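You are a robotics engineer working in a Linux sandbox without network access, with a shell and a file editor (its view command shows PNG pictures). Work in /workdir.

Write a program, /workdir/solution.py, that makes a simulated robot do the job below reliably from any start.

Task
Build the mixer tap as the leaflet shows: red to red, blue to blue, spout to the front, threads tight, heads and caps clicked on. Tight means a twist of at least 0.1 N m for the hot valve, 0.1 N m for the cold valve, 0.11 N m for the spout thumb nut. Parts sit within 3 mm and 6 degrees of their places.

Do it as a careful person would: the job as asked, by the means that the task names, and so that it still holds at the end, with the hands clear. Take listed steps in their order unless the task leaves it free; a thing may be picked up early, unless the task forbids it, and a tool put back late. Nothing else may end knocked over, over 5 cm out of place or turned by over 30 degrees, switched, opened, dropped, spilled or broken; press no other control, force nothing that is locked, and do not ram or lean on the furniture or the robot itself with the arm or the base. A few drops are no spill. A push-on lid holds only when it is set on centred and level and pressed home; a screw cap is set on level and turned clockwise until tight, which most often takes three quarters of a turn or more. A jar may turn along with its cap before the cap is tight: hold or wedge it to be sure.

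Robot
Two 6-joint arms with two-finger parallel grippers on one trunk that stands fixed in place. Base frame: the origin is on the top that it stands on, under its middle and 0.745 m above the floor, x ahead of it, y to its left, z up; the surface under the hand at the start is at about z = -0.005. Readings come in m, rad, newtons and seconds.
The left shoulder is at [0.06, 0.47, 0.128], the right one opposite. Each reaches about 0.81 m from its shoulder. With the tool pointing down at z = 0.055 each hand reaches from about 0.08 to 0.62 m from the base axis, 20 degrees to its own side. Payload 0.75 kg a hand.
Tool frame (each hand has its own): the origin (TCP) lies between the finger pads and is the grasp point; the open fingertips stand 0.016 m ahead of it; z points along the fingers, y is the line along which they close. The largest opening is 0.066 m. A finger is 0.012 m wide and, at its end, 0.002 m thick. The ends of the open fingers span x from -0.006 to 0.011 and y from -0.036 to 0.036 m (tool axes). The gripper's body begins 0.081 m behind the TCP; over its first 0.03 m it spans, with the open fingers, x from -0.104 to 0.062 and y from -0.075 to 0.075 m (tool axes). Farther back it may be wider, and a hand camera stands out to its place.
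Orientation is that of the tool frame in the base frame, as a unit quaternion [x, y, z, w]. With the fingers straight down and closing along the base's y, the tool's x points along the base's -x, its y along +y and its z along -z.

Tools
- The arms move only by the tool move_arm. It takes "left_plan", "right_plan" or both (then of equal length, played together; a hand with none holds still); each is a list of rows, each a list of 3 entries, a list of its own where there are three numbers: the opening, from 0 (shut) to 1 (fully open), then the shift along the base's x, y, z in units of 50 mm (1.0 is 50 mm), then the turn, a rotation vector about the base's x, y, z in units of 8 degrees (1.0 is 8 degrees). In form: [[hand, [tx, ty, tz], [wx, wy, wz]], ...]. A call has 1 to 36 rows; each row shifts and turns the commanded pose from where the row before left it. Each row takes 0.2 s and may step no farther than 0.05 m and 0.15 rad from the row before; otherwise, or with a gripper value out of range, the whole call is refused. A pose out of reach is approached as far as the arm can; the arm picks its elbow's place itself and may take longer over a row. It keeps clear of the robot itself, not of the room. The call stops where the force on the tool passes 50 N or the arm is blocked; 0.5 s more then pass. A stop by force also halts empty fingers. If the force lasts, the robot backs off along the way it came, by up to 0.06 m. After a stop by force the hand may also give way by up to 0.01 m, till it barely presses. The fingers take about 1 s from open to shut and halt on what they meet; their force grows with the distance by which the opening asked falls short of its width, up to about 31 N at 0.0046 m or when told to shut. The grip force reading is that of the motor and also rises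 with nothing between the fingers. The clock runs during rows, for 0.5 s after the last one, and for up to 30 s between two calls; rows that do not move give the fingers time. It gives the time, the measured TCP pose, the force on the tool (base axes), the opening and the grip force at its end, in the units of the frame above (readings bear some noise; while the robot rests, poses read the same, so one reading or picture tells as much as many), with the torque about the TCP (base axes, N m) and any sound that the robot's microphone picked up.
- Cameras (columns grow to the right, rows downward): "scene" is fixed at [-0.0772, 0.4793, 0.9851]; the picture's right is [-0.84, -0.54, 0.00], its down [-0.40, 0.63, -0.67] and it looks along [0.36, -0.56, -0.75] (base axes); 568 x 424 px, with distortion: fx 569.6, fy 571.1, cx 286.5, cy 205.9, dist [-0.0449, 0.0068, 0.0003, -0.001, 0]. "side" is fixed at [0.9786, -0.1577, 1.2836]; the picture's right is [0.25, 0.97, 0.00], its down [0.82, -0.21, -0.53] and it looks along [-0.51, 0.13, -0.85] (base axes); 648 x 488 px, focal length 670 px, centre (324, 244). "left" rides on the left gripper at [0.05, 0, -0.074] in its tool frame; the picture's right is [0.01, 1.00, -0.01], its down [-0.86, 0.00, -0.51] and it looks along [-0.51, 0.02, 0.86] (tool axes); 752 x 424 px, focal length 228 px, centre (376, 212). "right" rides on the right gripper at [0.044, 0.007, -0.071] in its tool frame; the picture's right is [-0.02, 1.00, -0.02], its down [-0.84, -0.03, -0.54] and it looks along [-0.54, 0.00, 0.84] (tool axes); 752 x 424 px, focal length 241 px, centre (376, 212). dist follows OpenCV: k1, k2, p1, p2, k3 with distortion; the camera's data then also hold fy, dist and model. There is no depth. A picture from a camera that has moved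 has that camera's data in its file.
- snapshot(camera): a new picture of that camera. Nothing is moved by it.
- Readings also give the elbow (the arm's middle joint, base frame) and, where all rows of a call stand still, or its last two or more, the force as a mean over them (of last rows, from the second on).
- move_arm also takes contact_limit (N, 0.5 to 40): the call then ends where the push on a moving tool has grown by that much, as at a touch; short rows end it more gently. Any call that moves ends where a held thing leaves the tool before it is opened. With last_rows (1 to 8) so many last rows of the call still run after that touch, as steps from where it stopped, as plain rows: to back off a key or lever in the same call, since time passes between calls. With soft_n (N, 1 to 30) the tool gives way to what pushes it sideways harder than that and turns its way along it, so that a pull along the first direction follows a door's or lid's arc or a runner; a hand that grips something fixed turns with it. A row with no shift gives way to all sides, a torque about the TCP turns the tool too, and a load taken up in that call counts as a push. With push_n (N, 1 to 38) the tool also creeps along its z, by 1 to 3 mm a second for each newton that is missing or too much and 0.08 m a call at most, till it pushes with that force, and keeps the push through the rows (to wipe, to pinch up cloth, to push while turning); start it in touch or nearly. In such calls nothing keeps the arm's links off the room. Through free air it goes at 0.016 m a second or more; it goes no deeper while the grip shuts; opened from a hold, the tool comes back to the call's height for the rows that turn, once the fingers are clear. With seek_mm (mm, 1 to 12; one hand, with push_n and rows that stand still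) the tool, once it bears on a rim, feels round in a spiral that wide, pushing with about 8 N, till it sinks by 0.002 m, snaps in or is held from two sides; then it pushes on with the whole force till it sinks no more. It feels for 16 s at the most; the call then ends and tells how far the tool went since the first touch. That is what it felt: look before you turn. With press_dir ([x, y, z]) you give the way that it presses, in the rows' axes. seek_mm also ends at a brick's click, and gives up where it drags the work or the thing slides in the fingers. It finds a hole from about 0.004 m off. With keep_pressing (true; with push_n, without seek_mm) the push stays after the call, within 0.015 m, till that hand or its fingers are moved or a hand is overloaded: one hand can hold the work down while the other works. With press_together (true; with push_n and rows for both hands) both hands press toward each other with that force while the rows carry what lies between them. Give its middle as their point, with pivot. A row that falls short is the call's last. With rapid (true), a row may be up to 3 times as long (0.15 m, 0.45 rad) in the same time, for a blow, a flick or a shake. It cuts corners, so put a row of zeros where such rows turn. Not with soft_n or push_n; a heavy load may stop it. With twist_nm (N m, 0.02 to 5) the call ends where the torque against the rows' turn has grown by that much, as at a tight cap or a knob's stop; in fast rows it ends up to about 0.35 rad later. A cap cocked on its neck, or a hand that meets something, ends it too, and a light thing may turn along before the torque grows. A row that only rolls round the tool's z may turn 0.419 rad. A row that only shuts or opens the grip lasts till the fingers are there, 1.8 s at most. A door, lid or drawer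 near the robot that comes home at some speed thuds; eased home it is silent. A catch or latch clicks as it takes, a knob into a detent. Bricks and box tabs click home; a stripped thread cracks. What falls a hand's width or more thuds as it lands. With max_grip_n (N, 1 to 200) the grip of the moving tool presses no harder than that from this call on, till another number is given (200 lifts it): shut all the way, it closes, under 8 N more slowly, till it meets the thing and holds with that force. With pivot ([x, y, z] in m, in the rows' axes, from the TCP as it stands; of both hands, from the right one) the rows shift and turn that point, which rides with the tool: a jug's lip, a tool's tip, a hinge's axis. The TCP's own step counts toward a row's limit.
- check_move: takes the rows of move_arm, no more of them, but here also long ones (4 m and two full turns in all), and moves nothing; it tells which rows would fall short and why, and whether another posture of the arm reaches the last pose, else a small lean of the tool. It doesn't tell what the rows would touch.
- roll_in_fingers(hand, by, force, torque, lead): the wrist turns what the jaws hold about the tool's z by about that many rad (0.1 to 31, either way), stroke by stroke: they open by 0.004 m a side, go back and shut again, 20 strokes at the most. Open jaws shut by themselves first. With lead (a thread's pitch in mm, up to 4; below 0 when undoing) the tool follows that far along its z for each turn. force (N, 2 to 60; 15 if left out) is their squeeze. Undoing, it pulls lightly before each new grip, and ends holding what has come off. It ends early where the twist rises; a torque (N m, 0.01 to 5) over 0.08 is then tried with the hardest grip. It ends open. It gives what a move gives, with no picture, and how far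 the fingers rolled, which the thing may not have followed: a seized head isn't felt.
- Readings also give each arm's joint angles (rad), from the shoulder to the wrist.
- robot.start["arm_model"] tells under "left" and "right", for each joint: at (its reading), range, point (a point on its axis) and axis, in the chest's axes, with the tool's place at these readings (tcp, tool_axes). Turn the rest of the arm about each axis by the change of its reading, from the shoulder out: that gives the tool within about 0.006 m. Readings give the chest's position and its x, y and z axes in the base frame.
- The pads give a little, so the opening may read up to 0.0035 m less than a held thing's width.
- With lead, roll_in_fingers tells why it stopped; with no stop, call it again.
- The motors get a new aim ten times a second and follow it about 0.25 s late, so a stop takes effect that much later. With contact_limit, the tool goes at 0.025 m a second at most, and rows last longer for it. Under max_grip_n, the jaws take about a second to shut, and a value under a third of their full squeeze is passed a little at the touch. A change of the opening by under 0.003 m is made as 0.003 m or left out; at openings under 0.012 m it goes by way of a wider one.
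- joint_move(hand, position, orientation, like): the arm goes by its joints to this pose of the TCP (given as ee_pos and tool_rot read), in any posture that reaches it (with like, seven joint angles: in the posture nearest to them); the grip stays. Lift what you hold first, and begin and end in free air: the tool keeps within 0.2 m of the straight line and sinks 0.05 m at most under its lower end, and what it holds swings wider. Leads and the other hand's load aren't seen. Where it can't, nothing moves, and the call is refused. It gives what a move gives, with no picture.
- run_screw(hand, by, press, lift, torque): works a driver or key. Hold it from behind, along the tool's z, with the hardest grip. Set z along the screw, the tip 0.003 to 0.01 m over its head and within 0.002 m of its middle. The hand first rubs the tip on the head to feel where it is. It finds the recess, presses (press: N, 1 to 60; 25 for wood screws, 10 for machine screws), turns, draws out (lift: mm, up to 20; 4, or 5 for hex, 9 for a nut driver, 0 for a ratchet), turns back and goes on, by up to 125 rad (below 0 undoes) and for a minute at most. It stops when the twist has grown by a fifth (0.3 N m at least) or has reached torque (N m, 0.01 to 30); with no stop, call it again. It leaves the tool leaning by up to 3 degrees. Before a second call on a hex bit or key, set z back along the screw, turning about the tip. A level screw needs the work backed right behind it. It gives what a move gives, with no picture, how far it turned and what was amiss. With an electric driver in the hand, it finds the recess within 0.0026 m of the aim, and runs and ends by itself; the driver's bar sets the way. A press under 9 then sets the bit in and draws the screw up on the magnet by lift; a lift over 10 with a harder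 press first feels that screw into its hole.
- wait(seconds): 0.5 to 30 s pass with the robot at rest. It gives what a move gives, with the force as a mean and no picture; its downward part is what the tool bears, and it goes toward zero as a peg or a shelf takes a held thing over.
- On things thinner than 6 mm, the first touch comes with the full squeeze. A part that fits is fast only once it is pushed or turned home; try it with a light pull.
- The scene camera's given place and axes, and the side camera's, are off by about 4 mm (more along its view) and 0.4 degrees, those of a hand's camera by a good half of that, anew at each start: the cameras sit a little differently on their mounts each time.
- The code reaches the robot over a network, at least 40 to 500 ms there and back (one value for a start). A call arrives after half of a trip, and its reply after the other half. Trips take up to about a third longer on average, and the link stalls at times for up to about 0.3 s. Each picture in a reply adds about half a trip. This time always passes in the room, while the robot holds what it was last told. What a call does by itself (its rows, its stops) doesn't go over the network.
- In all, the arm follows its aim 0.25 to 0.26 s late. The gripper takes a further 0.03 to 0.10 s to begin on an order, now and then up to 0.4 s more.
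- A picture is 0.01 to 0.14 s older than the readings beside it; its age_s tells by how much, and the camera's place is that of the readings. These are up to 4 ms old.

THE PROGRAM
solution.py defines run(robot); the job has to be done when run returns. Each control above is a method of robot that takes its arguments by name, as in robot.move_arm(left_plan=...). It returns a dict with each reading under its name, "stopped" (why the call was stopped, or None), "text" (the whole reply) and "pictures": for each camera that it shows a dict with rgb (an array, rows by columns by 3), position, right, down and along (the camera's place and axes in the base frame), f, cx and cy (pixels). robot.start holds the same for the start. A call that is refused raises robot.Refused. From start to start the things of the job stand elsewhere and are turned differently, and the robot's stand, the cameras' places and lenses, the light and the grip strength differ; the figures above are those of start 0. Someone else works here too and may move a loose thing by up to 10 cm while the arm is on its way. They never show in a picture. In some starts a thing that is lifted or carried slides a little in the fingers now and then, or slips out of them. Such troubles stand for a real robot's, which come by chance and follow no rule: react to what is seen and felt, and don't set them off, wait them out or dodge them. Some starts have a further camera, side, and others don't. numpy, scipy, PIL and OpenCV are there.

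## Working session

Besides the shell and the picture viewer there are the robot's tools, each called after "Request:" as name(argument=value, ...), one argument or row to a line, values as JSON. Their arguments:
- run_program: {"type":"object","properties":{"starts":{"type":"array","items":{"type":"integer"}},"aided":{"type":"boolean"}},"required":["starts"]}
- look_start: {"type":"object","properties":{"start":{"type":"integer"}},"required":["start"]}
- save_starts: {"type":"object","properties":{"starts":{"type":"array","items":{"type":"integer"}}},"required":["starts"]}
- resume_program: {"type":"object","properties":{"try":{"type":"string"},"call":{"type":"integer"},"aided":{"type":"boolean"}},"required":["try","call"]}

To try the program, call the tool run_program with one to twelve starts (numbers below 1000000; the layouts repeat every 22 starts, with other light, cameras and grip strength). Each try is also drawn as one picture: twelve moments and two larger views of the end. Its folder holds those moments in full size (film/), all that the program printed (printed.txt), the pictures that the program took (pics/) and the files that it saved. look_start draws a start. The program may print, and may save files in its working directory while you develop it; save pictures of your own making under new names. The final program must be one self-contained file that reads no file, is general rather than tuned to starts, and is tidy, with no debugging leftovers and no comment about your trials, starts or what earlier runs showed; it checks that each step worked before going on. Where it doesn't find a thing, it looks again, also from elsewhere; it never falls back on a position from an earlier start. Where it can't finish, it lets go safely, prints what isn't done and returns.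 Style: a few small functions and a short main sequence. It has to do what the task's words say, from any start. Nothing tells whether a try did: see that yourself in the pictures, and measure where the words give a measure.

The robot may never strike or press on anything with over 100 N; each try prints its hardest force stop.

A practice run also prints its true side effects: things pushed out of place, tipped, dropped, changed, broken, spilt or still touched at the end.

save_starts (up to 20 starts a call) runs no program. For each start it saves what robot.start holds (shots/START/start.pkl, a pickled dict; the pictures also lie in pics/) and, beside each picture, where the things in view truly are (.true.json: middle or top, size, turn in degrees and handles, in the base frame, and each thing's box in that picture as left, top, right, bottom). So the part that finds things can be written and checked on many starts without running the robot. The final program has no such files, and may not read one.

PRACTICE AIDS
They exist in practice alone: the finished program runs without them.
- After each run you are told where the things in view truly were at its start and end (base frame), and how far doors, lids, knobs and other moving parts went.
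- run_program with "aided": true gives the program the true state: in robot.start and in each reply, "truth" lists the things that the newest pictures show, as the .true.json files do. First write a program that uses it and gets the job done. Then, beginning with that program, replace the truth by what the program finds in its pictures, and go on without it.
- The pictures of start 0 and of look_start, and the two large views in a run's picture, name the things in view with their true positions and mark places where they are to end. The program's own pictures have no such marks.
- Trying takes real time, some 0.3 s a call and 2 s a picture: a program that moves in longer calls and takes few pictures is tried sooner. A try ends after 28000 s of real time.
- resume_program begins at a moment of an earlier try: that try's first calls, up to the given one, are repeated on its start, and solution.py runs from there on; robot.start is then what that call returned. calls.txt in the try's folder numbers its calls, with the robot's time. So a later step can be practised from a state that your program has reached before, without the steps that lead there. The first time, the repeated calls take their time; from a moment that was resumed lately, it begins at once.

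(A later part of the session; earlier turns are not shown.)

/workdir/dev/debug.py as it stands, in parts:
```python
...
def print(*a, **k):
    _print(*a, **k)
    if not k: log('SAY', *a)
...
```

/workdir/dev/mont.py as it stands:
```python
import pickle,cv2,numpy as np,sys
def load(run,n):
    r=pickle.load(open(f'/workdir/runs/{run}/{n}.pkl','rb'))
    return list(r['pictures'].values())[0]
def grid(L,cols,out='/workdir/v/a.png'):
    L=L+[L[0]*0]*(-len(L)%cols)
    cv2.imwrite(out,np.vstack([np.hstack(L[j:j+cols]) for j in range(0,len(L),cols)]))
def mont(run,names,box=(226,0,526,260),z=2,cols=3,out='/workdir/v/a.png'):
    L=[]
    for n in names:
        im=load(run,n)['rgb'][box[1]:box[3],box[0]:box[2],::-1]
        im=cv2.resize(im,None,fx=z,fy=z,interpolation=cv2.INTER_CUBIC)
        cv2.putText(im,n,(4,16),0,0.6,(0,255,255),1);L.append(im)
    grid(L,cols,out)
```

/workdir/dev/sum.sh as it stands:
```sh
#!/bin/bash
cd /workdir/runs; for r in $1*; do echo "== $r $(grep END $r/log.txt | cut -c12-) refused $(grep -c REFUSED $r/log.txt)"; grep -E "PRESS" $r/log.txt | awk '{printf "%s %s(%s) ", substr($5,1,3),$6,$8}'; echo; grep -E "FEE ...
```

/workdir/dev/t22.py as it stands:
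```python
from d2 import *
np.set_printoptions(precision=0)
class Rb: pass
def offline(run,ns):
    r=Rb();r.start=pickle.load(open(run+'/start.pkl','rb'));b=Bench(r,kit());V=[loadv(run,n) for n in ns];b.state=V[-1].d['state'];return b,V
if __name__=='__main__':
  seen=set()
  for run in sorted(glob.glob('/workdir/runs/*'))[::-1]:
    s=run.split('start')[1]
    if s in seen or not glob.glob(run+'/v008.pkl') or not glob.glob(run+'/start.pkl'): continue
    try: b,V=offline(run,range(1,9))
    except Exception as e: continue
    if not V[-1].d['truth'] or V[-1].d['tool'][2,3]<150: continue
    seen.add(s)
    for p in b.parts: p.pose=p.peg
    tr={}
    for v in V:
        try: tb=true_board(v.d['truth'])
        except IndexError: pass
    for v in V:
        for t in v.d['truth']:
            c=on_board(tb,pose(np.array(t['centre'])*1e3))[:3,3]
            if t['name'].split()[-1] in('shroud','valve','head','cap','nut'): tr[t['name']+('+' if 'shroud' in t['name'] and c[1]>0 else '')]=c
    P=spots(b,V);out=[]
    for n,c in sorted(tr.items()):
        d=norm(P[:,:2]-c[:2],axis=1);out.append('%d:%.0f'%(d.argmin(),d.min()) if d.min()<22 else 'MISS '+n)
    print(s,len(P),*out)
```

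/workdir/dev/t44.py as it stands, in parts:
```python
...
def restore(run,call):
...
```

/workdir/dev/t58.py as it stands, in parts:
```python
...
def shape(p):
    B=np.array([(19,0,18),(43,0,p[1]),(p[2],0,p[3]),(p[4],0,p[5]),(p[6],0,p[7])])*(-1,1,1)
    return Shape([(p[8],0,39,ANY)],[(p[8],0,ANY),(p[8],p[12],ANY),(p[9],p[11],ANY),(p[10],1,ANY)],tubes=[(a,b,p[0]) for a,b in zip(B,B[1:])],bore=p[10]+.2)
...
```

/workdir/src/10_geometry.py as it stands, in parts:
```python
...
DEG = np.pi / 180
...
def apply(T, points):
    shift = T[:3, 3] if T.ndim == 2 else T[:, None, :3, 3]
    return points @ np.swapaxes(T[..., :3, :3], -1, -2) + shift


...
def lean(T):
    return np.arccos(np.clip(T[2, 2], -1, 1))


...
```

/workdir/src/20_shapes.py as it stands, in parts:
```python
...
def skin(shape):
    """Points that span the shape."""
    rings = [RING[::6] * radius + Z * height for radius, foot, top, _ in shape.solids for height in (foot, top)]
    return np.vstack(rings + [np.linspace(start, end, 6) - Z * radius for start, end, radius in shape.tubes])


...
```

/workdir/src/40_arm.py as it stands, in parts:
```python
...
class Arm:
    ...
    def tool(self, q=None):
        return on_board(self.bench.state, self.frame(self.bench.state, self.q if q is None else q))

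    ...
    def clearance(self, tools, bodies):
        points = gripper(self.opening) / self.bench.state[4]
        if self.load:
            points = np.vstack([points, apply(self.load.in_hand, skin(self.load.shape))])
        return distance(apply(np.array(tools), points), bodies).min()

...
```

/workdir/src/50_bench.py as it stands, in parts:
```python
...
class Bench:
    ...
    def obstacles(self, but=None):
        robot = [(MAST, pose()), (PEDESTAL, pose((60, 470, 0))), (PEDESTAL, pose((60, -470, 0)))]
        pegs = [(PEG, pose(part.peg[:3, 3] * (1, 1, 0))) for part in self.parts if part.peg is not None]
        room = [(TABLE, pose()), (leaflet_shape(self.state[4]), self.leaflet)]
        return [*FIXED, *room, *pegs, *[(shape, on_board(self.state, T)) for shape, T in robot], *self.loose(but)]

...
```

```bash
cd /workdir/dev && ./sum.sh 048 30; cat debug.py; cat r.sh g.sh
```

```text
== 048_start23  END real 2798 s, cpu 126 s refused 0
sea -0.0(23) sea -0.4(24) val 1.4(18) val 0.7(21) hea 0.4(27) hea 0.1(28) cap -0.0(20) cap -0.4(14) nut 0.3(19) 
 188   271s SAY cold seal: the fingers missed it
 252   351s    ! move_arm ['stopped in row 2 (right hand): the held thing left the tool; the commanded pose is now the measured one']
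4:45 1:69 5:77 3:53 10:46 1:45 se 5.2 se 3.5 se 3.9 va 4.2 va 5.7 sh 1.4 sh 1.4 he 1.0 he 0.9 ca 7.1 ca 2.6 be 0.9 sp 1.1 nu 1.3 
== 048_start39  END real 2741 s, cpu 126 s refused 0
sea 0.6(25) sea 0.2(25) val 1.6(20) val 1.0(20) hea 2.0(11) hea 0.3(14) cap -0.0(24) cap -0.3(26) nut 0.2(21) 
 949  1206s SAY cold cap: it is not where it should be
 994  1255s FOUND cold cap [-103.2 -5.6 -0.7 lean 0.0 to -51]
5:64 2:33 4:54 1:69 13:50 1:53 se 4.3 se 3.5 va 3.8 va 4.6 sh 1.4 sh 1.0 he 1.0 he 0.9 ca 1.3 ca 1.6 ca 1.7 be 1.0 sp 1.3 nu 1.2 
== 048_start40  END real 2722 s, cpu 121 s refused 0
sea 0.6(23) sea 0.3(28) val 1.5(19) val 1.8(19) hea 1.0(13) hea 1.5(19) cap 0.5(10) cap 1.0(10) nut 0.6(19) 
11:77 1:65 12:72 1:96 2:60 1:73 se 3.5 se 4.1 va 3.8 va 6.2 sh 2.0 sh 2.3 he 1.7 he 1.0 ca 2.2 ca 1.4 be 1.0 sp 1.5 nu 1.1 
== 048_start42  END real 2598 s, cpu 267 s refused 2
sea -0.2(24) sea -0.6(23) val 1.1(20) val 0.4(19) hea 0.1(15) hea -0.4(19) cap -0.3(14) cap -1.2(26) 
 269   352s SAY hot valve: the fingers missed it
1068  1390s    ! move_arm ['stopped in row 4 (right hand): the held thing left the tool; the commanded pose is now the measured one']
1072  1395s SAY spout: it left the fingers
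1113  1440s FOUND spout [61.0 123.3 17.8 lean 95.4 to -80]
1113  1440s SAY spout: no hand can get at it
1158  1507s FOUND spout [66.1 107.7 20.2 lean 87.1 to -71]
1158  1507s SAY spout: no hand can get at it
1202  1573s FOUND spout [68.5 106.3 18.2 lean 90.1 to -75]
1202  1573s SAY spout: no hand can get at it
1244  1638s FOUND spout [60.2 125.0 17.1 lean 84.5 to -82]
1244  1638s SAY spout: no hand can get at it
1288  1703s FOUND spout [65.2 104.0 16.9 lean 85.4 to -69]
1288  1703s SAY spout: no hand can get at it
1330  1766s FOUND spout [59.0 121.4 16.0 lean 105.5 to -85]
1330  1766s SAY spout: no hand can get at it
1375  1835s FOUND spout [67.7 106.9 17.9 lean 85.9 to -75]
1375  1835s SAY spout: no hand can get at it
1418  1898s FOUND spout [64.6 106.5 18.7 lean 76.8 to -75]
1418  1898s SAY spout: no hand can get at it
1425  1923s SAY Not done: spout, thumb nut
13:49 4:47 12:43 3:64 se 3.6 se 3.7 va 10.2 va 5.4 va 4.0 sh 1.0 sh 0.8 he 2.0 he 6.7 he 0.8 ca 2.2 ca 1.3 be 0.8 sp 3.7 
== 048_start43  END real 4014 s, cpu 155 s refused 2
sea -0.6(24) sea 0.6(22) val 0.9(18) val 2.0(19) hea 0.1(16) hea 1.8(10) cap -0.6(11) cap 0.5(11) nut 0.8(19) 
 560   846s   FEEL False 40 [ 6.6 -0.7 10.9]
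 620   936s   FEEL False 40 [ 1.8  0.8 10.8]
 676  1021s   FEEL False 40 [ 4.6 -0.9 10.9]
 677  1022s SAY cold valve: it does not go in
 746  1122s   FEEL True 19 [-0.3 -0.5  0.4]
7:141 1:123 7:132 1:116 1:130 14:82 se 3.9 se 3.6 va 4.0 va 3.9 va 4.7 sh 1.4 sh 2.0 he 1.6 he 1.0 ca 1.8 ca 1.6 be 1.7 sp 14.2 sp 2.2 nu 2.0 
== 048_start47  END real 2496 s, cpu 137 s refused 1
sea -2.3(24) sea -0.6(24) val 1.9(19) val 1.5(20) hea 1.5(18) hea 1.1(11) cap -0.3(24) cap -0.3(28) nut -0.7(20) 
 260   329s    ! move_arm ['stopped in row 7 (left hand): the held thing left the tool; the commanded pose is now the measured one']
 261   330s SAY hot valve: it left the fingers
 302   371s FOUND hot valve [-170.0 169.4 14.2 lean 102.8 to 11]
 309   389s SAY hot valve: it is not where it should be
 348   429s FOUND hot valve [-171.3 168.3 5.0 lean 91.5 to 11]
 886  1119s   FEEL True 1 [-1.3 -1.1 11.5]
14:81 1:71 13:95 1:36 1:72 1:62 se 3.4 se 3.5 va 1.8 va 4.5 va 5.2 va 3.3 sh 1.4 sh 0.9 he 1.5 he 2.8 ca 2.4 ca 1.3 be 0.8 sp 2.0 nu 1.1 


# ================= practice only
import pickle, time, traceback
np.set_printoptions(precision=1, suppress=True, linewidth=220)
_LOG = open('log.txt', 'w'); _T0 = time.time(); _N = dict(pic=0, call=0, t=0); _TRUTH = {}; _MOVES = []
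def log(*a): print('%4d %5.0fs' % (_N['call'], _N['t']), *a, file=_LOG, flush=True)
def P6(T): t = twist(T); return '[%.1f %.1f %.1f | %.1f %.1f %.1f]' % (*t[:3], *t[3:] / DEG)
def PA(T): return 'none' if T is None else '[%.1f %.1f %.1f lean %.1f to %.0f]' % (*T[:3, 3], lean(T) / DEG, np.arctan2(T[1, 2], T[0, 2]) / DEG)
_B=[]; _CK=open('ck.pkl','wb')
def resumed(robot, run, call):
    f=open('/workdir/runs/%s/ck.pkl'%run,'rb')
    while True:
        c=pickle.load(f)
        if c[0]==call: break
    b=Bench(robot,kit()); b.state,b.spread=c[1:3]; _N['call']=call
    for a,d in zip(b.arms,c[3]):
        vars(a).update(d); a.load=None if a.load is None else b.parts[a.load]
    for p,d in zip(b.parts,c[4]): p.pose,p.in_hand=d[:2]
    return b
class Spy:
    def __init__(s, r): s._r = r; s.start = r.start; s.Refused = r.Refused
    def __getattr__(s, n):
        def f(**k):
            if _B:
                b=_B[0]; pickle.dump((_N['call'], b.state, b.spread, [{k:(b.parts.index(v) if k=='load' and v else v) for k,v in vars(a).items() if k not in('bench','reply')} for a in b.arms], [(p.pose,p.in_hand,p.seat) for p in b.parts]), _CK); _CK.flush()
            _N['call'] += 1
            try: r = getattr(s._r, n)(**k)
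            except s.Refused as e: _N['call'] -= 1; log('REFUSED', n, e); raise
            odd = [l for l in r['text'].split('\n') if not l.startswith(('time_s', 'left_', 'right_', 'chest', 'stops so far', 'left joints allow', 'right joints allow'))]
            _N['t'] = r.get('time_s', _N['t'])
            if (odd or r['stopped']) and n != 'snapshot' or 'heard' in r['text']: log('   !', n, odd)
            if n == 'snapshot': _TRUTH['t'] = r.get('truth'); _TRUTH['pic'] = r['pictures'][k['camera']]
            return r
        return f
def wrapm(cls, name):
    def deco(f):
        g = globals() if cls is None else None
        old = g[name] if g else getattr(cls, name)
        new = lambda *a, **k: f(old, *a, **k)
        if g: g[name] = new
        else: setattr(cls, name, new)
    return deco
@wrapm(View, 'track')
def _(old, v, b, o, T, S):
    r = old(v, b, o, T, S); v.info = (inv(T) @ r[0], r[2]); return r
@wrapm(Arm, 'look')
def _(old, a):
    v = old(a); _N['pic'] += 1; v.n = _N['pic']; v.truth = _TRUTH['t']
    pic = dict(_TRUTH['pic']); pic['rgb'] = cv2.imencode('.jpg', pic['rgb'][:, :, ::-1], [cv2.IMWRITE_JPEG_QUALITY, 98, cv2.IMWRITE_JPEG_SAMPLING_FACTOR, cv2.IMWRITE_JPEG_SAMPLING_FACTOR_444])[1]
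    pickle.dump(dict(pic=pic, T=v.T, clear=np.packbits(v.clear), located=v.located, truth=v.truth, state=a.bench.state.copy(), tool=a.tool(), arm=a.name, q=a.q,
                     opening=a.opening, poses=[p.pose for p in a.bench.parts]), open('v%03d.pkl' % v.n, 'wb'))
    log('  look', v.n, a.name, 'q %.2f' % v.info[1], P6(v.info[0]), 'tool', a.tool()[:3, 3])
    return v
_run = run
def run(robot):
    pickle.dump({k: v for k, v in robot.start.items() if k != 'pictures'}, open('start.pkl', 'wb'))
    try: _run(Spy(robot))
    except Exception: log('CRASH', traceback.format_exc())
    finally: pickle.dump(_MOVES, open('moves.pkl', 'wb')); log('END real %.0f s, cpu %.0f s' % (time.time() - _T0, time.process_time()))
def true_board(truth):
    b=[t for t in truth if t['name']=='mixer body'][0];s=b['size'][0]/.2338
    return np.array([b['centre'][0]*1e3,b['centre'][1]*1e3,b['centre'][2]*1e3-75.2*s,(b['yaw']+90)*DEG,s])
def tell(word):
    T = _TRUTH.get('t') or []
    if any(t['name'] == 'mixer body' for t in T): _TRUTH['b'] = true_board(T)
    for t in T:
        if t['name'].endswith(word) and 'b' in _TRUTH:
            c = on_board(_TRUTH['b'], pose(np.array(t['centre']) * 1e3))[:3, 3]
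            log('  TRUE', t['name'], c, 'foot %.1f' % (c[2] - t['size'][2] * 500 / _TRUTH['b'][4]), 'tilt', t['tilt'], 'yaw', t['yaw'], {k: v for k, v in t.items() if k not in ('name', 'centre', 'size', 'yaw', 'tilt', 'foot_top_z', 'box')})
@wrapm(View, 'track')
def _(old, v, *a):
    r = old(v, *a); _TRUTH['q0'] = _TRUTH.get('q', 0); _TRUTH['q'] = r[2]; _TRUTH.setdefault('qs', []).append(r[2]); return r
@wrapm(None, 'plan')
def _(old, *a):
    r = old(*a); _TRUTH.setdefault('costs', []).append(round(r[0], 1)); return r
@wrapm(None, 'route')
def _(old, b, p):
    t = time.time(); _TRUTH['costs'] = []; T = p.pose; r = old(b, p); log('PLAN', p.name, PA(T), 'cost', *_TRUTH['costs'], r[0].name, 'hand', PA(DOWN @ r[1]), 'q', r[2], 'to', PA(r[3]), '%.1fs' % (time.time() - t)); return r
def tel(part, label='TRUE'):
    T = _TRUTH.get('t') or []; tell('xx')
    if 'b' not in _TRUTH: return
    at = (part.seat if part.pose is None else part.pose)[:2, 3]; word = part.name.split()[-1]
    C = [(on_board(_TRUTH['b'], pose(np.array(t['centre']) * 1e3))[:3, 3], t) for t in T if t['name'].endswith(word) and (not part.colour or t['name'][:3] == part.name[:3])]
    if C:
        c, t = min(C, key=lambda c: norm(c[0][:2] - at)); log(label, part.name, c, 'foot %.1f' % (c[2] - t['size'][2] * 500 / _TRUTH['b'][4]), 'tilt', t['tilt'], 'yaw %.0f' % (t['yaw'] + 90 - _TRUTH['b'][3] / DEG))
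@wrapm(None, 'install')
def _(old, b, p):
    r = old(b, p); log('DONE' if r else 'FAILED', p.name); tel(p, 'FINAL'); return r
@wrapm(None, 'move')
def _(old, b, p):
    try: old(b, p)
    finally: tel(p)
@wrapm(None, 'identify')
def _(old, b, p, places, views, turns):
    t = time.time(); r = old(b, p, places, views, turns); log('IDENT', p.name, len(places), len(turns), '%.2f' % r[0], PA(r[1]), '%.0fs' % (time.time() - t)); return r
@wrapm(None, 'search')
def _(old, b, p):
    old(b, p); log('FOUND', p.name, PA(p.pose))
@wrapm(None, 'bear_on')
def _(old, b, p, *a):
    _TRUTH['f'] = 0; r = old(b, p, *a); log('PRESS', p.name, '%.1f' % r, 'F %.0f' % _TRUTH['f'], b.sounds); return r
@wrapm(None, 'bearing_of')
def _(old, a, p):
    r = old(a, p); log('BEARING %.1f' % (r / DEG)); tel(p); return r
_print = print
def print(*a, **k):
    _print(*a, **k)
    if not k: log('SAY', *a)
@wrapm(None, 'sight')
def _(old, a, p, *r):
    T = p.pose
    try: return old(a, p, *r)
    finally: log('  sight', PA(T), '->', PA(p.pose), 'q %.2f' % max(_TRUTH['qs'][-2 - int(r[1]):]), p.name); note(a, p, T if p.pose is None else p.pose)
def note(a, p, T):
    f = 'v%03d.pkl' % _N['pic']; d = pickle.load(open(f, 'rb')); d['poses'][a.bench.parts.index(p)] = T; pickle.dump(d, open(f, 'wb'))
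@wrapm(None, 'inspect')
def _(old, a, p, *r):
    T = p.in_hand
    try: return old(a, p, *r)
    finally:
        log('  inspect', PA(DOWN @ T), '->', PA(DOWN @ p.in_hand), 'q %.2f %.2f' % (_TRUTH['q0'], _TRUTH['q']), 'open %.1f' % a.opening, 'at', PA(a.tool() @ p.in_hand))
        note(a, p, a.tool() @ p.in_hand)
_TRAIL = []
@wrapm(Arm, 'nudge')
def _(old, a, *r, **k):
    q0, a0, l0 = a.q, a.aim, a.sag.copy(); x = old(a, *r, **k); _TRAIL.append(a.tool()[:3, 3]); _MOVES.append((a.side, _N['call'], q0, a0, a.aim, a.q, l0)); return x
@wrapm(Arm, 'creep')
def _(old, a, g, *r, **k):
    _TRAIL[:] = [a.tool()[:3, 3]]; x = old(a, g, *r, **k); log('  creep', ' | '.join('%.1f %.1f %.1f' % tuple(p - g) for p in _TRAIL)); return x
@wrapm(Arm, 'grip')
def _(old, a, *r, **k):
    old(a, *r, **k); log('  grip', '%.1f' % r[0], k, '-> %.1f' % a.opening, a.reply[a.name + '_gripper_force'], 'tool', a.tool()[:3, 3], 'scale %.3f' % a.bench.state[4])
@wrapm(Arm, 'sink')
def _(old, a, h, *r, **k):
    g = h; _TRAIL[:] = [a.tool()[:3, 3]]; x = old(a, h, *r, **k); log('  sink', ' | '.join('%.1f %.1f %.1f' % tuple(p - g) for p in _TRAIL)); return x
@wrapm(Bench, '__init__')
def _(old, b, *r):
    old(b, *r); _B[:] = [b]
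_ROLL = []; _K = open('k.txt', 'w')
@wrapm(Arm, 'play')
def _(old, a, aims, **k):
    d = aims[-1] - a.aim; old(a, aims, **k)
    _TRUTH['f'] = max(_TRUTH.get('f', 0), a.force[2]); print(a.side, *np.r_[a.q, a.aim, a.force, a.torque].round(5), file=_K, flush=True)
    if not d[:5].any() and d[5]: _ROLL.append('%.0f' % (100 * a.torque[2]))
    elif _ROLL: log('ROLL', ' '.join(_ROLL)); _ROLL.clear()
@wrapm(Arm, 'feel_round')
def _(old, a, T):
    n = _N['call']; r = old(a, T); log('  FEEL', r, _N['call'] - n, a.tool()[:3, 3] - T); return r
#!/bin/bash
# r.sh RUN FROM TO [pattern] [width]
awk -v a=$2 -v b=$3 '$1>=a && $1<=b' /workdir/runs/$1/log.txt | grep -E "${4:-.}" | sed -E 's/^ *([0-9]+) +[0-9]+s/\1/; s/  */ /g; s/\{\}//; s/(look [0-9]+ [a-z]+ q [0-9.]+) \[[^]]*\]/\1/' | cut -c1-${5:-260}
#!/bin/bash
# g.sh RUNPREFIX PATTERN [width]
for R in /workdir/runs/$1*; do echo "== $(basename $R)"; grep -E "$2|CRASH|Error" $R/log.txt | sed -E 's/^ *([0-9]+) +[0-9]+s/\1/; s/  */ /g; s/\{\}//' | cut -c1-${3:-170}; done
```

```bash
cd /workdir/dev && ./r.sh 048_start42 1030 1115 . 240 | head -50; cat s.py; ls ../runs/048_start42 | grep -v "^v" | head
```

```text
1034 sink -0.1 -0.2 42.5 | 0.1 -0.2 37.3 | -0.2 -0.4 32.5 | -0.1 -0.3 27.2 | -0.1 -0.4 22.6 | 0.6 0.5 20.5 | 0.2 0.1 15.7 | -0.0 0.1 11.9 | 0.1 -0.5 7.4 | -0.0 -0.4 2.4 | 0.2 -0.1 0.4
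1036 grip 53.8  -> 53.6 0.2 tool [ 1.3 1.6 92. ] scale 1.039
1038 look 129 right q 0.68 tool [ 0.4 0.9 128.1]
1038 sight [0.2 -0.1 93.0 lean 0.3 to 52] -> [-0.2 -0.3 90.7 lean 0.6 to -170] q 0.81 bearing
1038 TRUE bearing [ 0. 0. 92.4] foot 90.1 tilt 0 yaw 193
1038 DONE bearing
1038 FINAL bearing [ 0. 0. 92.4] foot 90.1 tilt 0 yaw 193
1038 PLAN spout [100.0 64.0 0.6 lean 2.0 to -90] cost 3.7 right hand [6.4 0.0 -15.4 lean 20.0 to 180] q [0.8 1. 0.6 0.2 1.2 2.2] to [0.0 0.0 94.6 lean 0.0 to 0] 0.4s
1043 look 130 right q 0.72 tool [101. 51.9 69.6]
1043 sight [100.0 64.0 0.6 lean 2.0 to -90] -> [100.0 65.5 1.1 lean 1.9 to -91] q 0.75 spout
1045 look 131 right q 0.69 tool [98.4 65.9 39.9]
1045 sight [100.0 65.5 1.1 lean 1.9 to -91] -> [100.1 65.0 1.4 lean 1.9 to -91] q 0.66 spout
1052 creep -1.0 -1.0 5.0 | -0.5 -0.7 3.3 | -0.2 -0.6 1.2 | 1.0 -0.1 -2.0 | -0.2 -0.8 -2.5 | 1.1 0.4 0.8 | 0.5 -0.3 -1.4
1054 grip 0.0 {'max_grip_n': 200} -> 37.1 33.1 tool [100.5 65.4 20.8] scale 1.039
1060 look 132 right q 0.70 tool [100.8 63.4 50.3]
1060 inspect [7.5 0.3 -17.8 lean 19.8 to -178] -> [8.2 0.2 -18.4 lean 19.6 to -178] q 0.64 0.69 open 37.1 at [101.1 62.9 30.1 lean 2.9 to -105]
1061 REFUSED joint_move it found no way there; nothing moved
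1067 look 133 right q 0.74 tool [ 70.5 22.7 191.5]
1067 inspect [8.2 0.2 -18.4 lean 19.6 to -178] -> [8.2 0.2 -18.4 lean 19.6 to -178] q 0.18 0.24 open 36.7 at [69.3 23.4 171.4 lean 1.2 to -123]
1068 ! move_arm ['stopped in row 4 (right hand): the held thing left the tool; the commanded pose is now the measured one']
1072 creep -3.1 0.6 8.0 | -1.7 1.1 6.1 | -1.2 -0.1 1.5 | 0.1 -0.3 -0.1
1072 inspect [8.2 0.2 -18.4 lean 19.6 to -178] -> [8.2 0.2 -18.4 lean 19.6 to -178] q 0.18 0.24 open 0.0 at [0.3 -0.2 140.4 lean 0.3 to -147]
1072 TRUE spout [ 32.5 78.8 167.2] foot 134.6 tilt 35 yaw -48
1072 SAY spout: it left the fingers
1075 grip 16.0  -> 15.8 0.1 tool [ 1.8 -0.2 160.5] scale 1.039
1082 look 134 left q 0.78 tool [-15.3 126.6 200.7]
1085 look 135 left q 0.80 tool [-126.3 192.8 201.3]
1088 look 136 left q 0.77 tool [-84.8 312.2 201.9]
1091 look 137 left q 0.79 tool [ 50.1 299.8 199. ]
1094 look 138 left q 0.74 tool [111.2 179.4 197.5]
1100 look 139 right q 0.79 tool [ -24.3 -128.5 202. ]
1103 look 140 right q 0.85 tool [-138.1 -205.4 202.7]
1107 look 141 right q 0.78 tool [ -78. -312.3 199.1]
1110 look 142 right q 0.81 tool [ 79.6 -305.8 197.3]
1113 look 143 right q 0.72 tool [ 117.6 -208.6 198.7]
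1113 IDENT spout 3 108 0.45 [61.0 123.3 17.8 lean 95.4 to -80] 7s
1113 FOUND spout [61.0 123.3 17.8 lean 95.4 to -80]
1113 TRUE spout [142.6 88.9 9.1] foot -23.5 tilt 90 yaw 102
1113 TRUE spout [142.6 88.9 9.1] foot -23.5 tilt 90 yaw 102
1113 SAY spout: no hand can get at it
from d2 import *
# s.py run zoom box views... : model overlay
run=sys.argv[1];z=int(sys.argv[2]);box={'f':(0,0,752,424),'c':(256,60,496,300),'w':(196,20,556,340),'n':(296,110,456,270)}[sys.argv[3][0]]
L=[];K=kit()
for a in sys.argv[4:]:
    if ':' in a: run,a=a.split(':')
    v=loadv(run,int(a));B=[(p.shape,T) for p,T in zip(K,v.d['poses']) if T is not None]
    sets=[(v.edges(FIXED,B,pose(),5),pose())]+([(v.edges(B,FIXED,pose(),5),pose())] if B else [])
    L.append(draw(v,[] if sys.argv[3][1:] else sets,z,box,a))
grid(L,max(1,1510//L[0].shape[1]))
calls.txt
ck.pkl
film
film.png
k.txt
log.txt
moves.pkl
pics
printed.txt
solution.py
```

```bash
cd /workdir/dev && python3 s.py 048_start42 1 f 131 132 133 138; sed -n '1058,1076p' ../runs/048_start42/calls.txt | cut -c1-300
```

```text
1058 1371.1 s move_arm
1059 1373.5 s move_arm
1060 1373.6 s snapshot
1061 1377.3 s move_arm
1062 1381.2 s move_arm
1063 1383.3 s joint_move
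1064 1385.0 s joint_move
1065 1386.6 s joint_move
1066 1387.8 s move_arm
1067 1387.9 s snapshot
1068 1390.1 s move_arm
1069 1391.0 s joint_move
1070 1392.3 s move_arm
1071 1393.6 s move_arm
1072 1394.8 s move_arm
1073 1395.6 s joint_move
1074 1396.4 s move_arm
1075 1397.6 s move_arm
1076 1399.0 s move_arm
```

View /workdir/v/a.png

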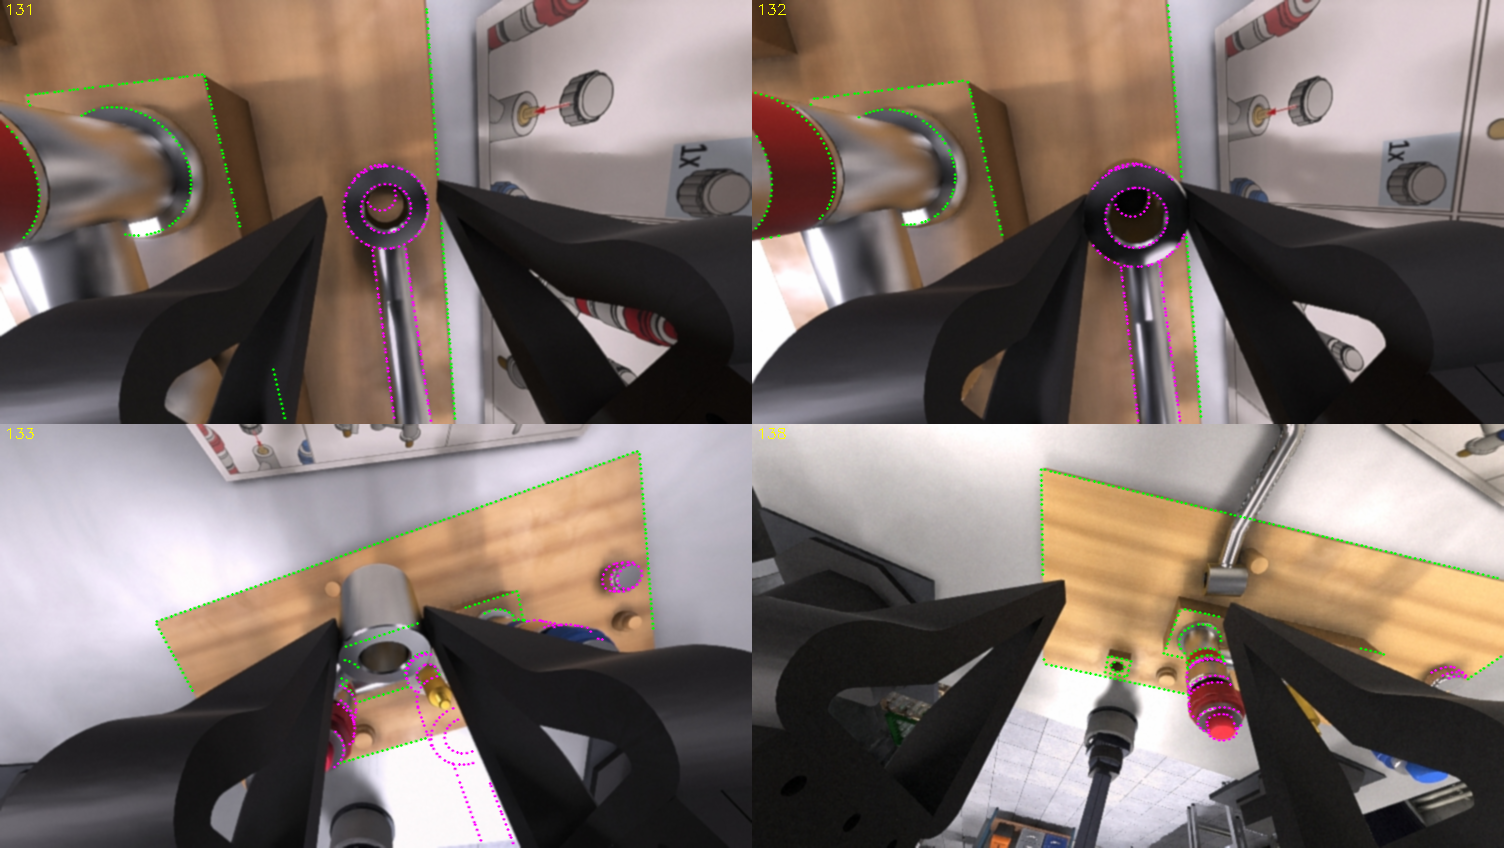

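```bash
cd /workdir/dev && cat d2.py | head -40; cat t49.py; cat t44.py; python3 - <<'E'
import pickle,numpy as np
np.set_printoptions(precision=3,suppress=True,linewidth=200)
last=None
for n in range(1,145):
    d=pickle.load(open('../runs/048_start42/v%03d.pkl'%n,'rb'))
    s=d['state'][:5]
    if last is None or np.abs(s-last)[:2].max()>2: print(n,s, d['arm'])
    last=s
E
```

```text
import sys,pickle,glob,json,time
for f in sorted(glob.glob('/workdir/src/[1-9]*.py')): exec(compile(open(f).read(),f,'exec'))
from mont import grid
np.set_printoptions(precision=2,suppress=True,linewidth=200)
def draw(v,sets,z=2,box=None,text=''):
    im=cv2.resize(v.rgb[:,:,::-1].clip(0,255).astype(np.uint8),None,fx=z,fy=z,interpolation=cv2.INTER_CUBIC)
    for (e,T),col in zip(sets,[(0,255,0),(255,0,255),(255,255,0),(0,255,255)]*9):
        for u,w in (v.project(e,T)[0]+.5)*z-.5: cv2.circle(im,(int(u*8),int(w*8)),6,col,-1,cv2.LINE_AA,3)
    if box: im=np.pad(im,((600,600),(600,600),(0,0)))[600+box[1]*z:600+box[3]*z,600+box[0]*z:600+box[2]*z].copy()
    cv2.putText(im,text,(4,14),0,0.5,(0,255,255),1)
    return im
def true_board(truth):
    b=[t for t in truth if t['name']=='mixer body'][0];s=b['size'][0]/.2338
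    return np.array([b['centre'][0]*1e3,b['centre'][1]*1e3,b['centre'][2]*1e3-75.2*s,(b['yaw']+90)*DEG,s])
def loadv(run,n):
    if not run.startswith('/'): run=sorted(glob.glob(f'/workdir/runs/*{run}'))[-1]
    d=pickle.load(open(f'{run}/v{n:03d}.pkl','rb'));pic=d['pic'];pic['rgb']=cv2.imdecode(pic['rgb'],1)[:,:,::-1]
    v=View(pic,d['T']);v.clear=np.unpackbits(d['clear'])[:v.clear.size].reshape(v.clear.shape);v.d=d;v.located=d['located'];v.n=n;return v
from t44 import *
np.set_printoptions(precision=0)
run='/workdir/runs/'+sys.argv[1];f=open(run+'/ck.pkl','rb');b=restore(sys.argv[1],int(sys.argv[3]))
while True:
    c=pickle.load(f)
    if c[0]>=int(sys.argv[4]): break
    if c[0]>=int(sys.argv[3]):
        d=c[3][int(sys.argv[2])];b.state=c[1];A=b.arms[int(sys.argv[2])];print(c[0],'aim',d['aim'][[1,2,4]]*1e3,'q',d['q'][[1,2,4]]*1e3,'q-aim',(d['q']-d['aim'])[[1,2,4]]*1e3,'sag',d['sag'][[1,2]]*1e3,'z %.1f aimz %.1f'%(A.tool(d['q'])[2,3],A.tool(d['aim'])[2,3]),d['force'])
from t22 import *
np.set_printoptions(precision=2)
def restore(run,call):
    run='/workdir/runs/'+run;r=Rb();r.start=pickle.load(open(run+'/start.pkl','rb'));b=Bench(r,kit());f=open(run+'/ck.pkl','rb')
    while True:
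        c=pickle.load(f)
        if c[0]==call: break
    b.state,b.spread=c[1:3]
    for a,d in zip(b.arms,c[3]): vars(a).update(d); a.load=None if a.load is None else b.parts[a.load]
    for p,d in zip(b.parts,c[4]): p.pose,p.in_hand=d[:2]
    return b
if __name__=='__main__':
  for c in range(int(sys.argv[3]),int(sys.argv[4])):
    b=restore(sys.argv[1],c);a=b.arms[int(sys.argv[2])];print(c,a.q,a.aim,a.tool()[:3,3].round(1),a.force,a.opening)
1 [369.047 -55.701   6.337   0.052   1.037] left
6 [370.727 -53.194   8.665   0.061   1.034] right
97 [361.931 -51.006   8.41    0.055   1.037] left
101 [359.994 -51.382   8.38    0.052   1.037] right
103 [364.454 -51.231   8.31    0.06    1.038] right
108 [372.054 -53.012   8.27    0.053   1.039] left
133 [310.985 -90.72    8.22    0.248   1.039] right
```

```bash
cd /workdir/dev && cat > t63.py <<'E'
from t44 import *
run=sys.argv[1];arm=int(sys.argv[2])
for c in range(int(sys.argv[3]),int(sys.argv[4])):
    b=restore(run,c);a=b.arms[arm]
    s=''
    if a.load:
        P=apply(a.tool()@a.load.in_hand,skin(a.load.shape));s='low %s clear %.1f'%(P[P[:,2].argmin()].round(0),a.clearance([a.tool()],b.obstacles(a.load)))
        if a.load.shape.tubes: s+=' end %s'%P[-1].round(0)
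    print(c,a.q,a.aim,a.tool()[:3,3].round(1),'lean %.0f'%(180-lean(a.tool())/DEG),a.force,a.opening,s)
E
python3 t63.py 048_start42 1 1059 1069
```

```text
1059 [0.8  1.   0.51 0.21 1.35 2.22] [0.81 0.97 0.47 0.21 1.36 2.23] [100.5  63.4  50.4] lean 22 [11.4 11.6 -3.1] 37.1 low [97. 46. 30.] clear 16.1 end [102. -87.  50.]
1060 [0.8  1.   0.51 0.21 1.35 2.22] [0.81 0.97 0.47 0.21 1.36 2.23] [100.8  63.4  50.3] lean 22 [11.4 11.6 -3.1] 37.1 low [97. 45. 29.] clear 15.2 end [100. -87.  48.]
1061 [0.8  0.78 0.42 0.22 1.39 2.24] [0.8  0.74 0.42 0.22 1.38 2.24] [ 99.4  63.6 214.1] lean 34 [-3.2 -4.7 -6.4] 36.4 low [101. -84. 185.] clear 80.3 end [101. -84. 185.]
1062 [0.87 0.72 0.55 0.08 1.43 1.13] [0.87 0.68 0.55 0.08 1.42 1.12] [ 74.4  54.7 193.6] lean 26 [ 2.4  3.2 -4. ] 36.4 low [ 71.  54. 168.] clear 57.8 end [195. -20. 244.]
1063 [ 0.93  0.64  0.68 -0.07  1.46  0.01] [ 0.94  0.59  0.68 -0.07  1.45  0.  ] [ 49.   40.5 191.9] lean 19 [12.8 15.5  4.4] 36.4 low [ 48.  41. 166.] clear 40.1 end [132. 119. 290.]
1064 [ 1.    0.56  0.79 -0.21  1.5  -1.1 ] [ 1.    0.51  0.8  -0.21  1.49 -1.11] [ 25.7  22.3 194.4] lean 17 [11.4 15.5  3.2] 36.4 low [ 21.  17. 169.] clear 33.2 end [-41. 145. 250.]
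1065 [ 1.07  0.47  0.92 -0.35  1.53 -2.22] [ 1.07  0.43  0.93 -0.36  1.52 -2.23] [  0.6   5.2 204.7] lean 19 [ 6.2 13.8  4.6] 36.4 low [ 15.  -2. 184.] clear 39.6 end [-150.    6.  212.]
1066 [ 1.06  0.44  1.03 -0.36  1.44 -2.2 ] [ 1.07  0.41  1.03 -0.36  1.44 -2.2 ] [  4.9  -0.2 189.8] lean 20 [ 9.3 13.1  4.8] 36.7 low [  1. -18. 169.] clear 26.2 end [-146.    2.  194.]
1067 [ 1.06  0.43  1.03 -0.36  1.44 -2.2 ] [ 1.07  0.41  1.03 -0.36  1.44 -2.2 ] [ 70.5  22.7 191.5] lean 20 [ 9.3 13.1  4.8] 36.7 low [ 57.  10. 171.] clear 53.1 end [-77.  53. 195.]
1068 [ 1.12  0.23  1.4  -0.35  1.28 -2.27] [ 1.12  0.2   1.4  -0.35  1.28 -2.28] [ 15.7   7.5 173.6] lean 19 [-1.6 -3.4 -0.9] 0.0 low [ 27.  20. 153.] clear 7.7 end [-135.   14.  180.]
```

```bash
cd /workdir/dev && ./r.sh 048_start47 30 135 'TRUE|PRESS|grip|sight|FINAL|sink' 200 | head -40; ./r.sh 048_start47 240 265 . 200 | head -20; cat ../runs/048_start42/printed.txt | tail -5
```

```text
42 sight [-100.0 100.0 8.0 lean 0.0 to 0] -> [-100.4 99.8 8.9 lean 0.0 to 54] q 0.74 hot seal
44 sight [-100.4 99.8 8.9 lean 0.0 to 54] -> [-100.7 99.7 9.1 lean 0.0 to 48] q 0.76 hot seal
50 grip 0.0 {'max_grip_n': 200} -> 35.0 33.1 tool [-98.1 102.1 6.8] scale 0.959
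58 grip 51.0  -> 51.1 0.0 tool [-102.2 100.1 12.5] scale 0.959
60 sight [-104.1 96.8 11.5 lean 32.0 to -134] -> [-104.5 95.4 11.5 lean 29.5 to -133] q 0.87 hot seal
60 TRUE hot seal [-103.6 97.2 11.5] foot 9.4 tilt 33 yaw 12
67 sight [-104.5 95.4 11.5 lean 29.5 to -133] -> [-103.6 97.0 10.9 lean 32.3 to -130] q 0.80 hot seal
69 sight [-103.6 97.0 10.9 lean 32.3 to -130] -> [-103.7 96.7 10.8 lean 32.7 to -130] q 0.75 hot seal
82 grip 0.0 {'max_grip_n': 200} -> 4.6 33.1 tool [-92.8 102.3 16.8] scale 0.959
96 sink 0.1 -0.1 0.6
98 grip 20.6  -> 20.6 0.0 tool [ 3.4 106.4 98.4] scale 0.959
100 sight [0.1 89.9 99.4 lean 0.7 to -42] -> [-2.2 89.7 96.9 lean 0.7 to -23] q 0.00 hot seal
100 TRUE hot seal [ 9.3 91.2 138.9] foot 136.8 tilt 3 yaw 101
107 grip 31.6 {'max_grip_n': 8} -> 36.0 8.2 tool [-0.3 90.3 90.5] scale 0.959
109 grip 52.0  -> 52.2 0.0 tool [-0.3 89.8 89.9] scale 0.959
120 grip 31.6 {'max_grip_n': 8} -> 36.0 5.2 tool [-0.7 91. 91.9] scale 0.959
122 grip 52.0  -> 52.2 0.0 tool [-1.8 91.7 93.2] scale 0.959
245 PRESS cold seal -0.6 F 24 
245 DONE cold seal
245 FINAL cold seal [ 0. -90.3 97.1] foot 95.0 tilt 4 yaw 88
245 PLAN hot valve [-182.3 173.6 -3.3 lean 66.9 to 11] cost 1.8 left hand [21.5 0.0 -2.7 lean 70.0 to 180] q [-1.3 0.3 1.9 0.1 0.9 1.8] to [0.0 90.0 88.4 lean 0.0 to 0] 1.3s
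251 look 41 left q 0.80 tool [-163.3 178.5 55.9]
251 sight [-182.3 173.6 -3.3 lean 66.9 to 11] -> [-185.0 174.1 -3.4 lean 65.1 to 9] q 0.58 hot valve
253 look 42 left q 0.78 tool [-165. 177.6 21.6]
253 sight [-185.0 174.1 -3.4 lean 65.1 to 9] -> [-185.3 174.2 -3.3 lean 65.2 to 9] q 0.57 hot valve
257 creep -0.3 -0.4 8.6 | -0.1 -0.9 6.3 | -0.4 -0.4 2.7 | -0.4 -0.2 0.0
259 grip 0.0 {'max_grip_n': 200} -> 30.1 32.8 tool [-164.6 176.6 1.3] scale 0.960
260 ! move_arm ['stopped in row 7 (left hand): the held thing left the tool; the commanded pose is now the measured one']
261 inspect [21.1 0.1 -2.8 lean 70.1 to -180] -> [21.1 0.1 -2.8 lean 70.1 to -180] q 0.55 0.57 open 0.0 at [-185.8 173.8 39.6 lean 65.5 to 9]
261 TRUE hot valve [-157.4 179.7 9.4] foot -20.8 tilt 62 yaw 255
261 SAY hot valve: it left the fingers
264 grip 16.0  -> 16.1 0.0 tool [-164.2 177. 44.6] scale 0.960
spout: no hand can get at it
spout: no hand can get at it
spout: no hand can get at it
spout: no hand can get at it
Not done: spout, thumb nut
```

```bash
cd /workdir/dev && ./r.sh 048_start47 82 145 'look|PRESS|FINAL|inspect' 200 | head -40; python3 s.py 048_start47 2 cx 18 19 20 21 22 23 
```

```text
84 look 16 left q 0.80 tool [-90.7 102.8 48.3]
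84 inspect [-4.3 -15.0 -3.2 lean 19.6 to -88] -> [-2.8 -15.8 2.1 lean 12.2 to -135] q 0.41 0.71 open 4.6 at [-103.5 93.0 46.7 lean 23.3 to -152]
88 look 17 left q 0.68 tool [ 5.4 106.6 133.6]
88 inspect [-2.8 -15.8 2.1 lean 12.2 to -135] -> [-2.5 -16.0 0.7 lean 2.6 to -136] q 0.55 0.71 open 4.6 at [2.9 91.0 137.1 lean 9.6 to 50]
93 look 18 left q 0.59 tool [ 3. 106.3 102.8]
93 inspect [-2.5 -16.0 0.7 lean 2.6 to -136] -> [-2.5 -16.0 0.7 lean 2.6 to -136] q 0.59 0.25 open 4.6 at [0.2 90.4 104.0 lean 0.4 to -20]
100 look 19 left q 0.59 tool [ 4.2 106.8 136.8]
103 look 20 left q 0.63 tool [ 0.6 90.4 121. ]
105 look 21 left q 0.65 tool [ 0.2 90.5 91.1]
114 look 22 left q 0.65 tool [ -0.1 90.5 114.6]
116 look 23 left q 0.65 tool [-0.1 90.3 98.1]
126 look 24 left q 0.70 tool [ -1. 91. 134.1]
128 look 25 left q 0.69 tool [ 0.4 89.2 109.3]
```

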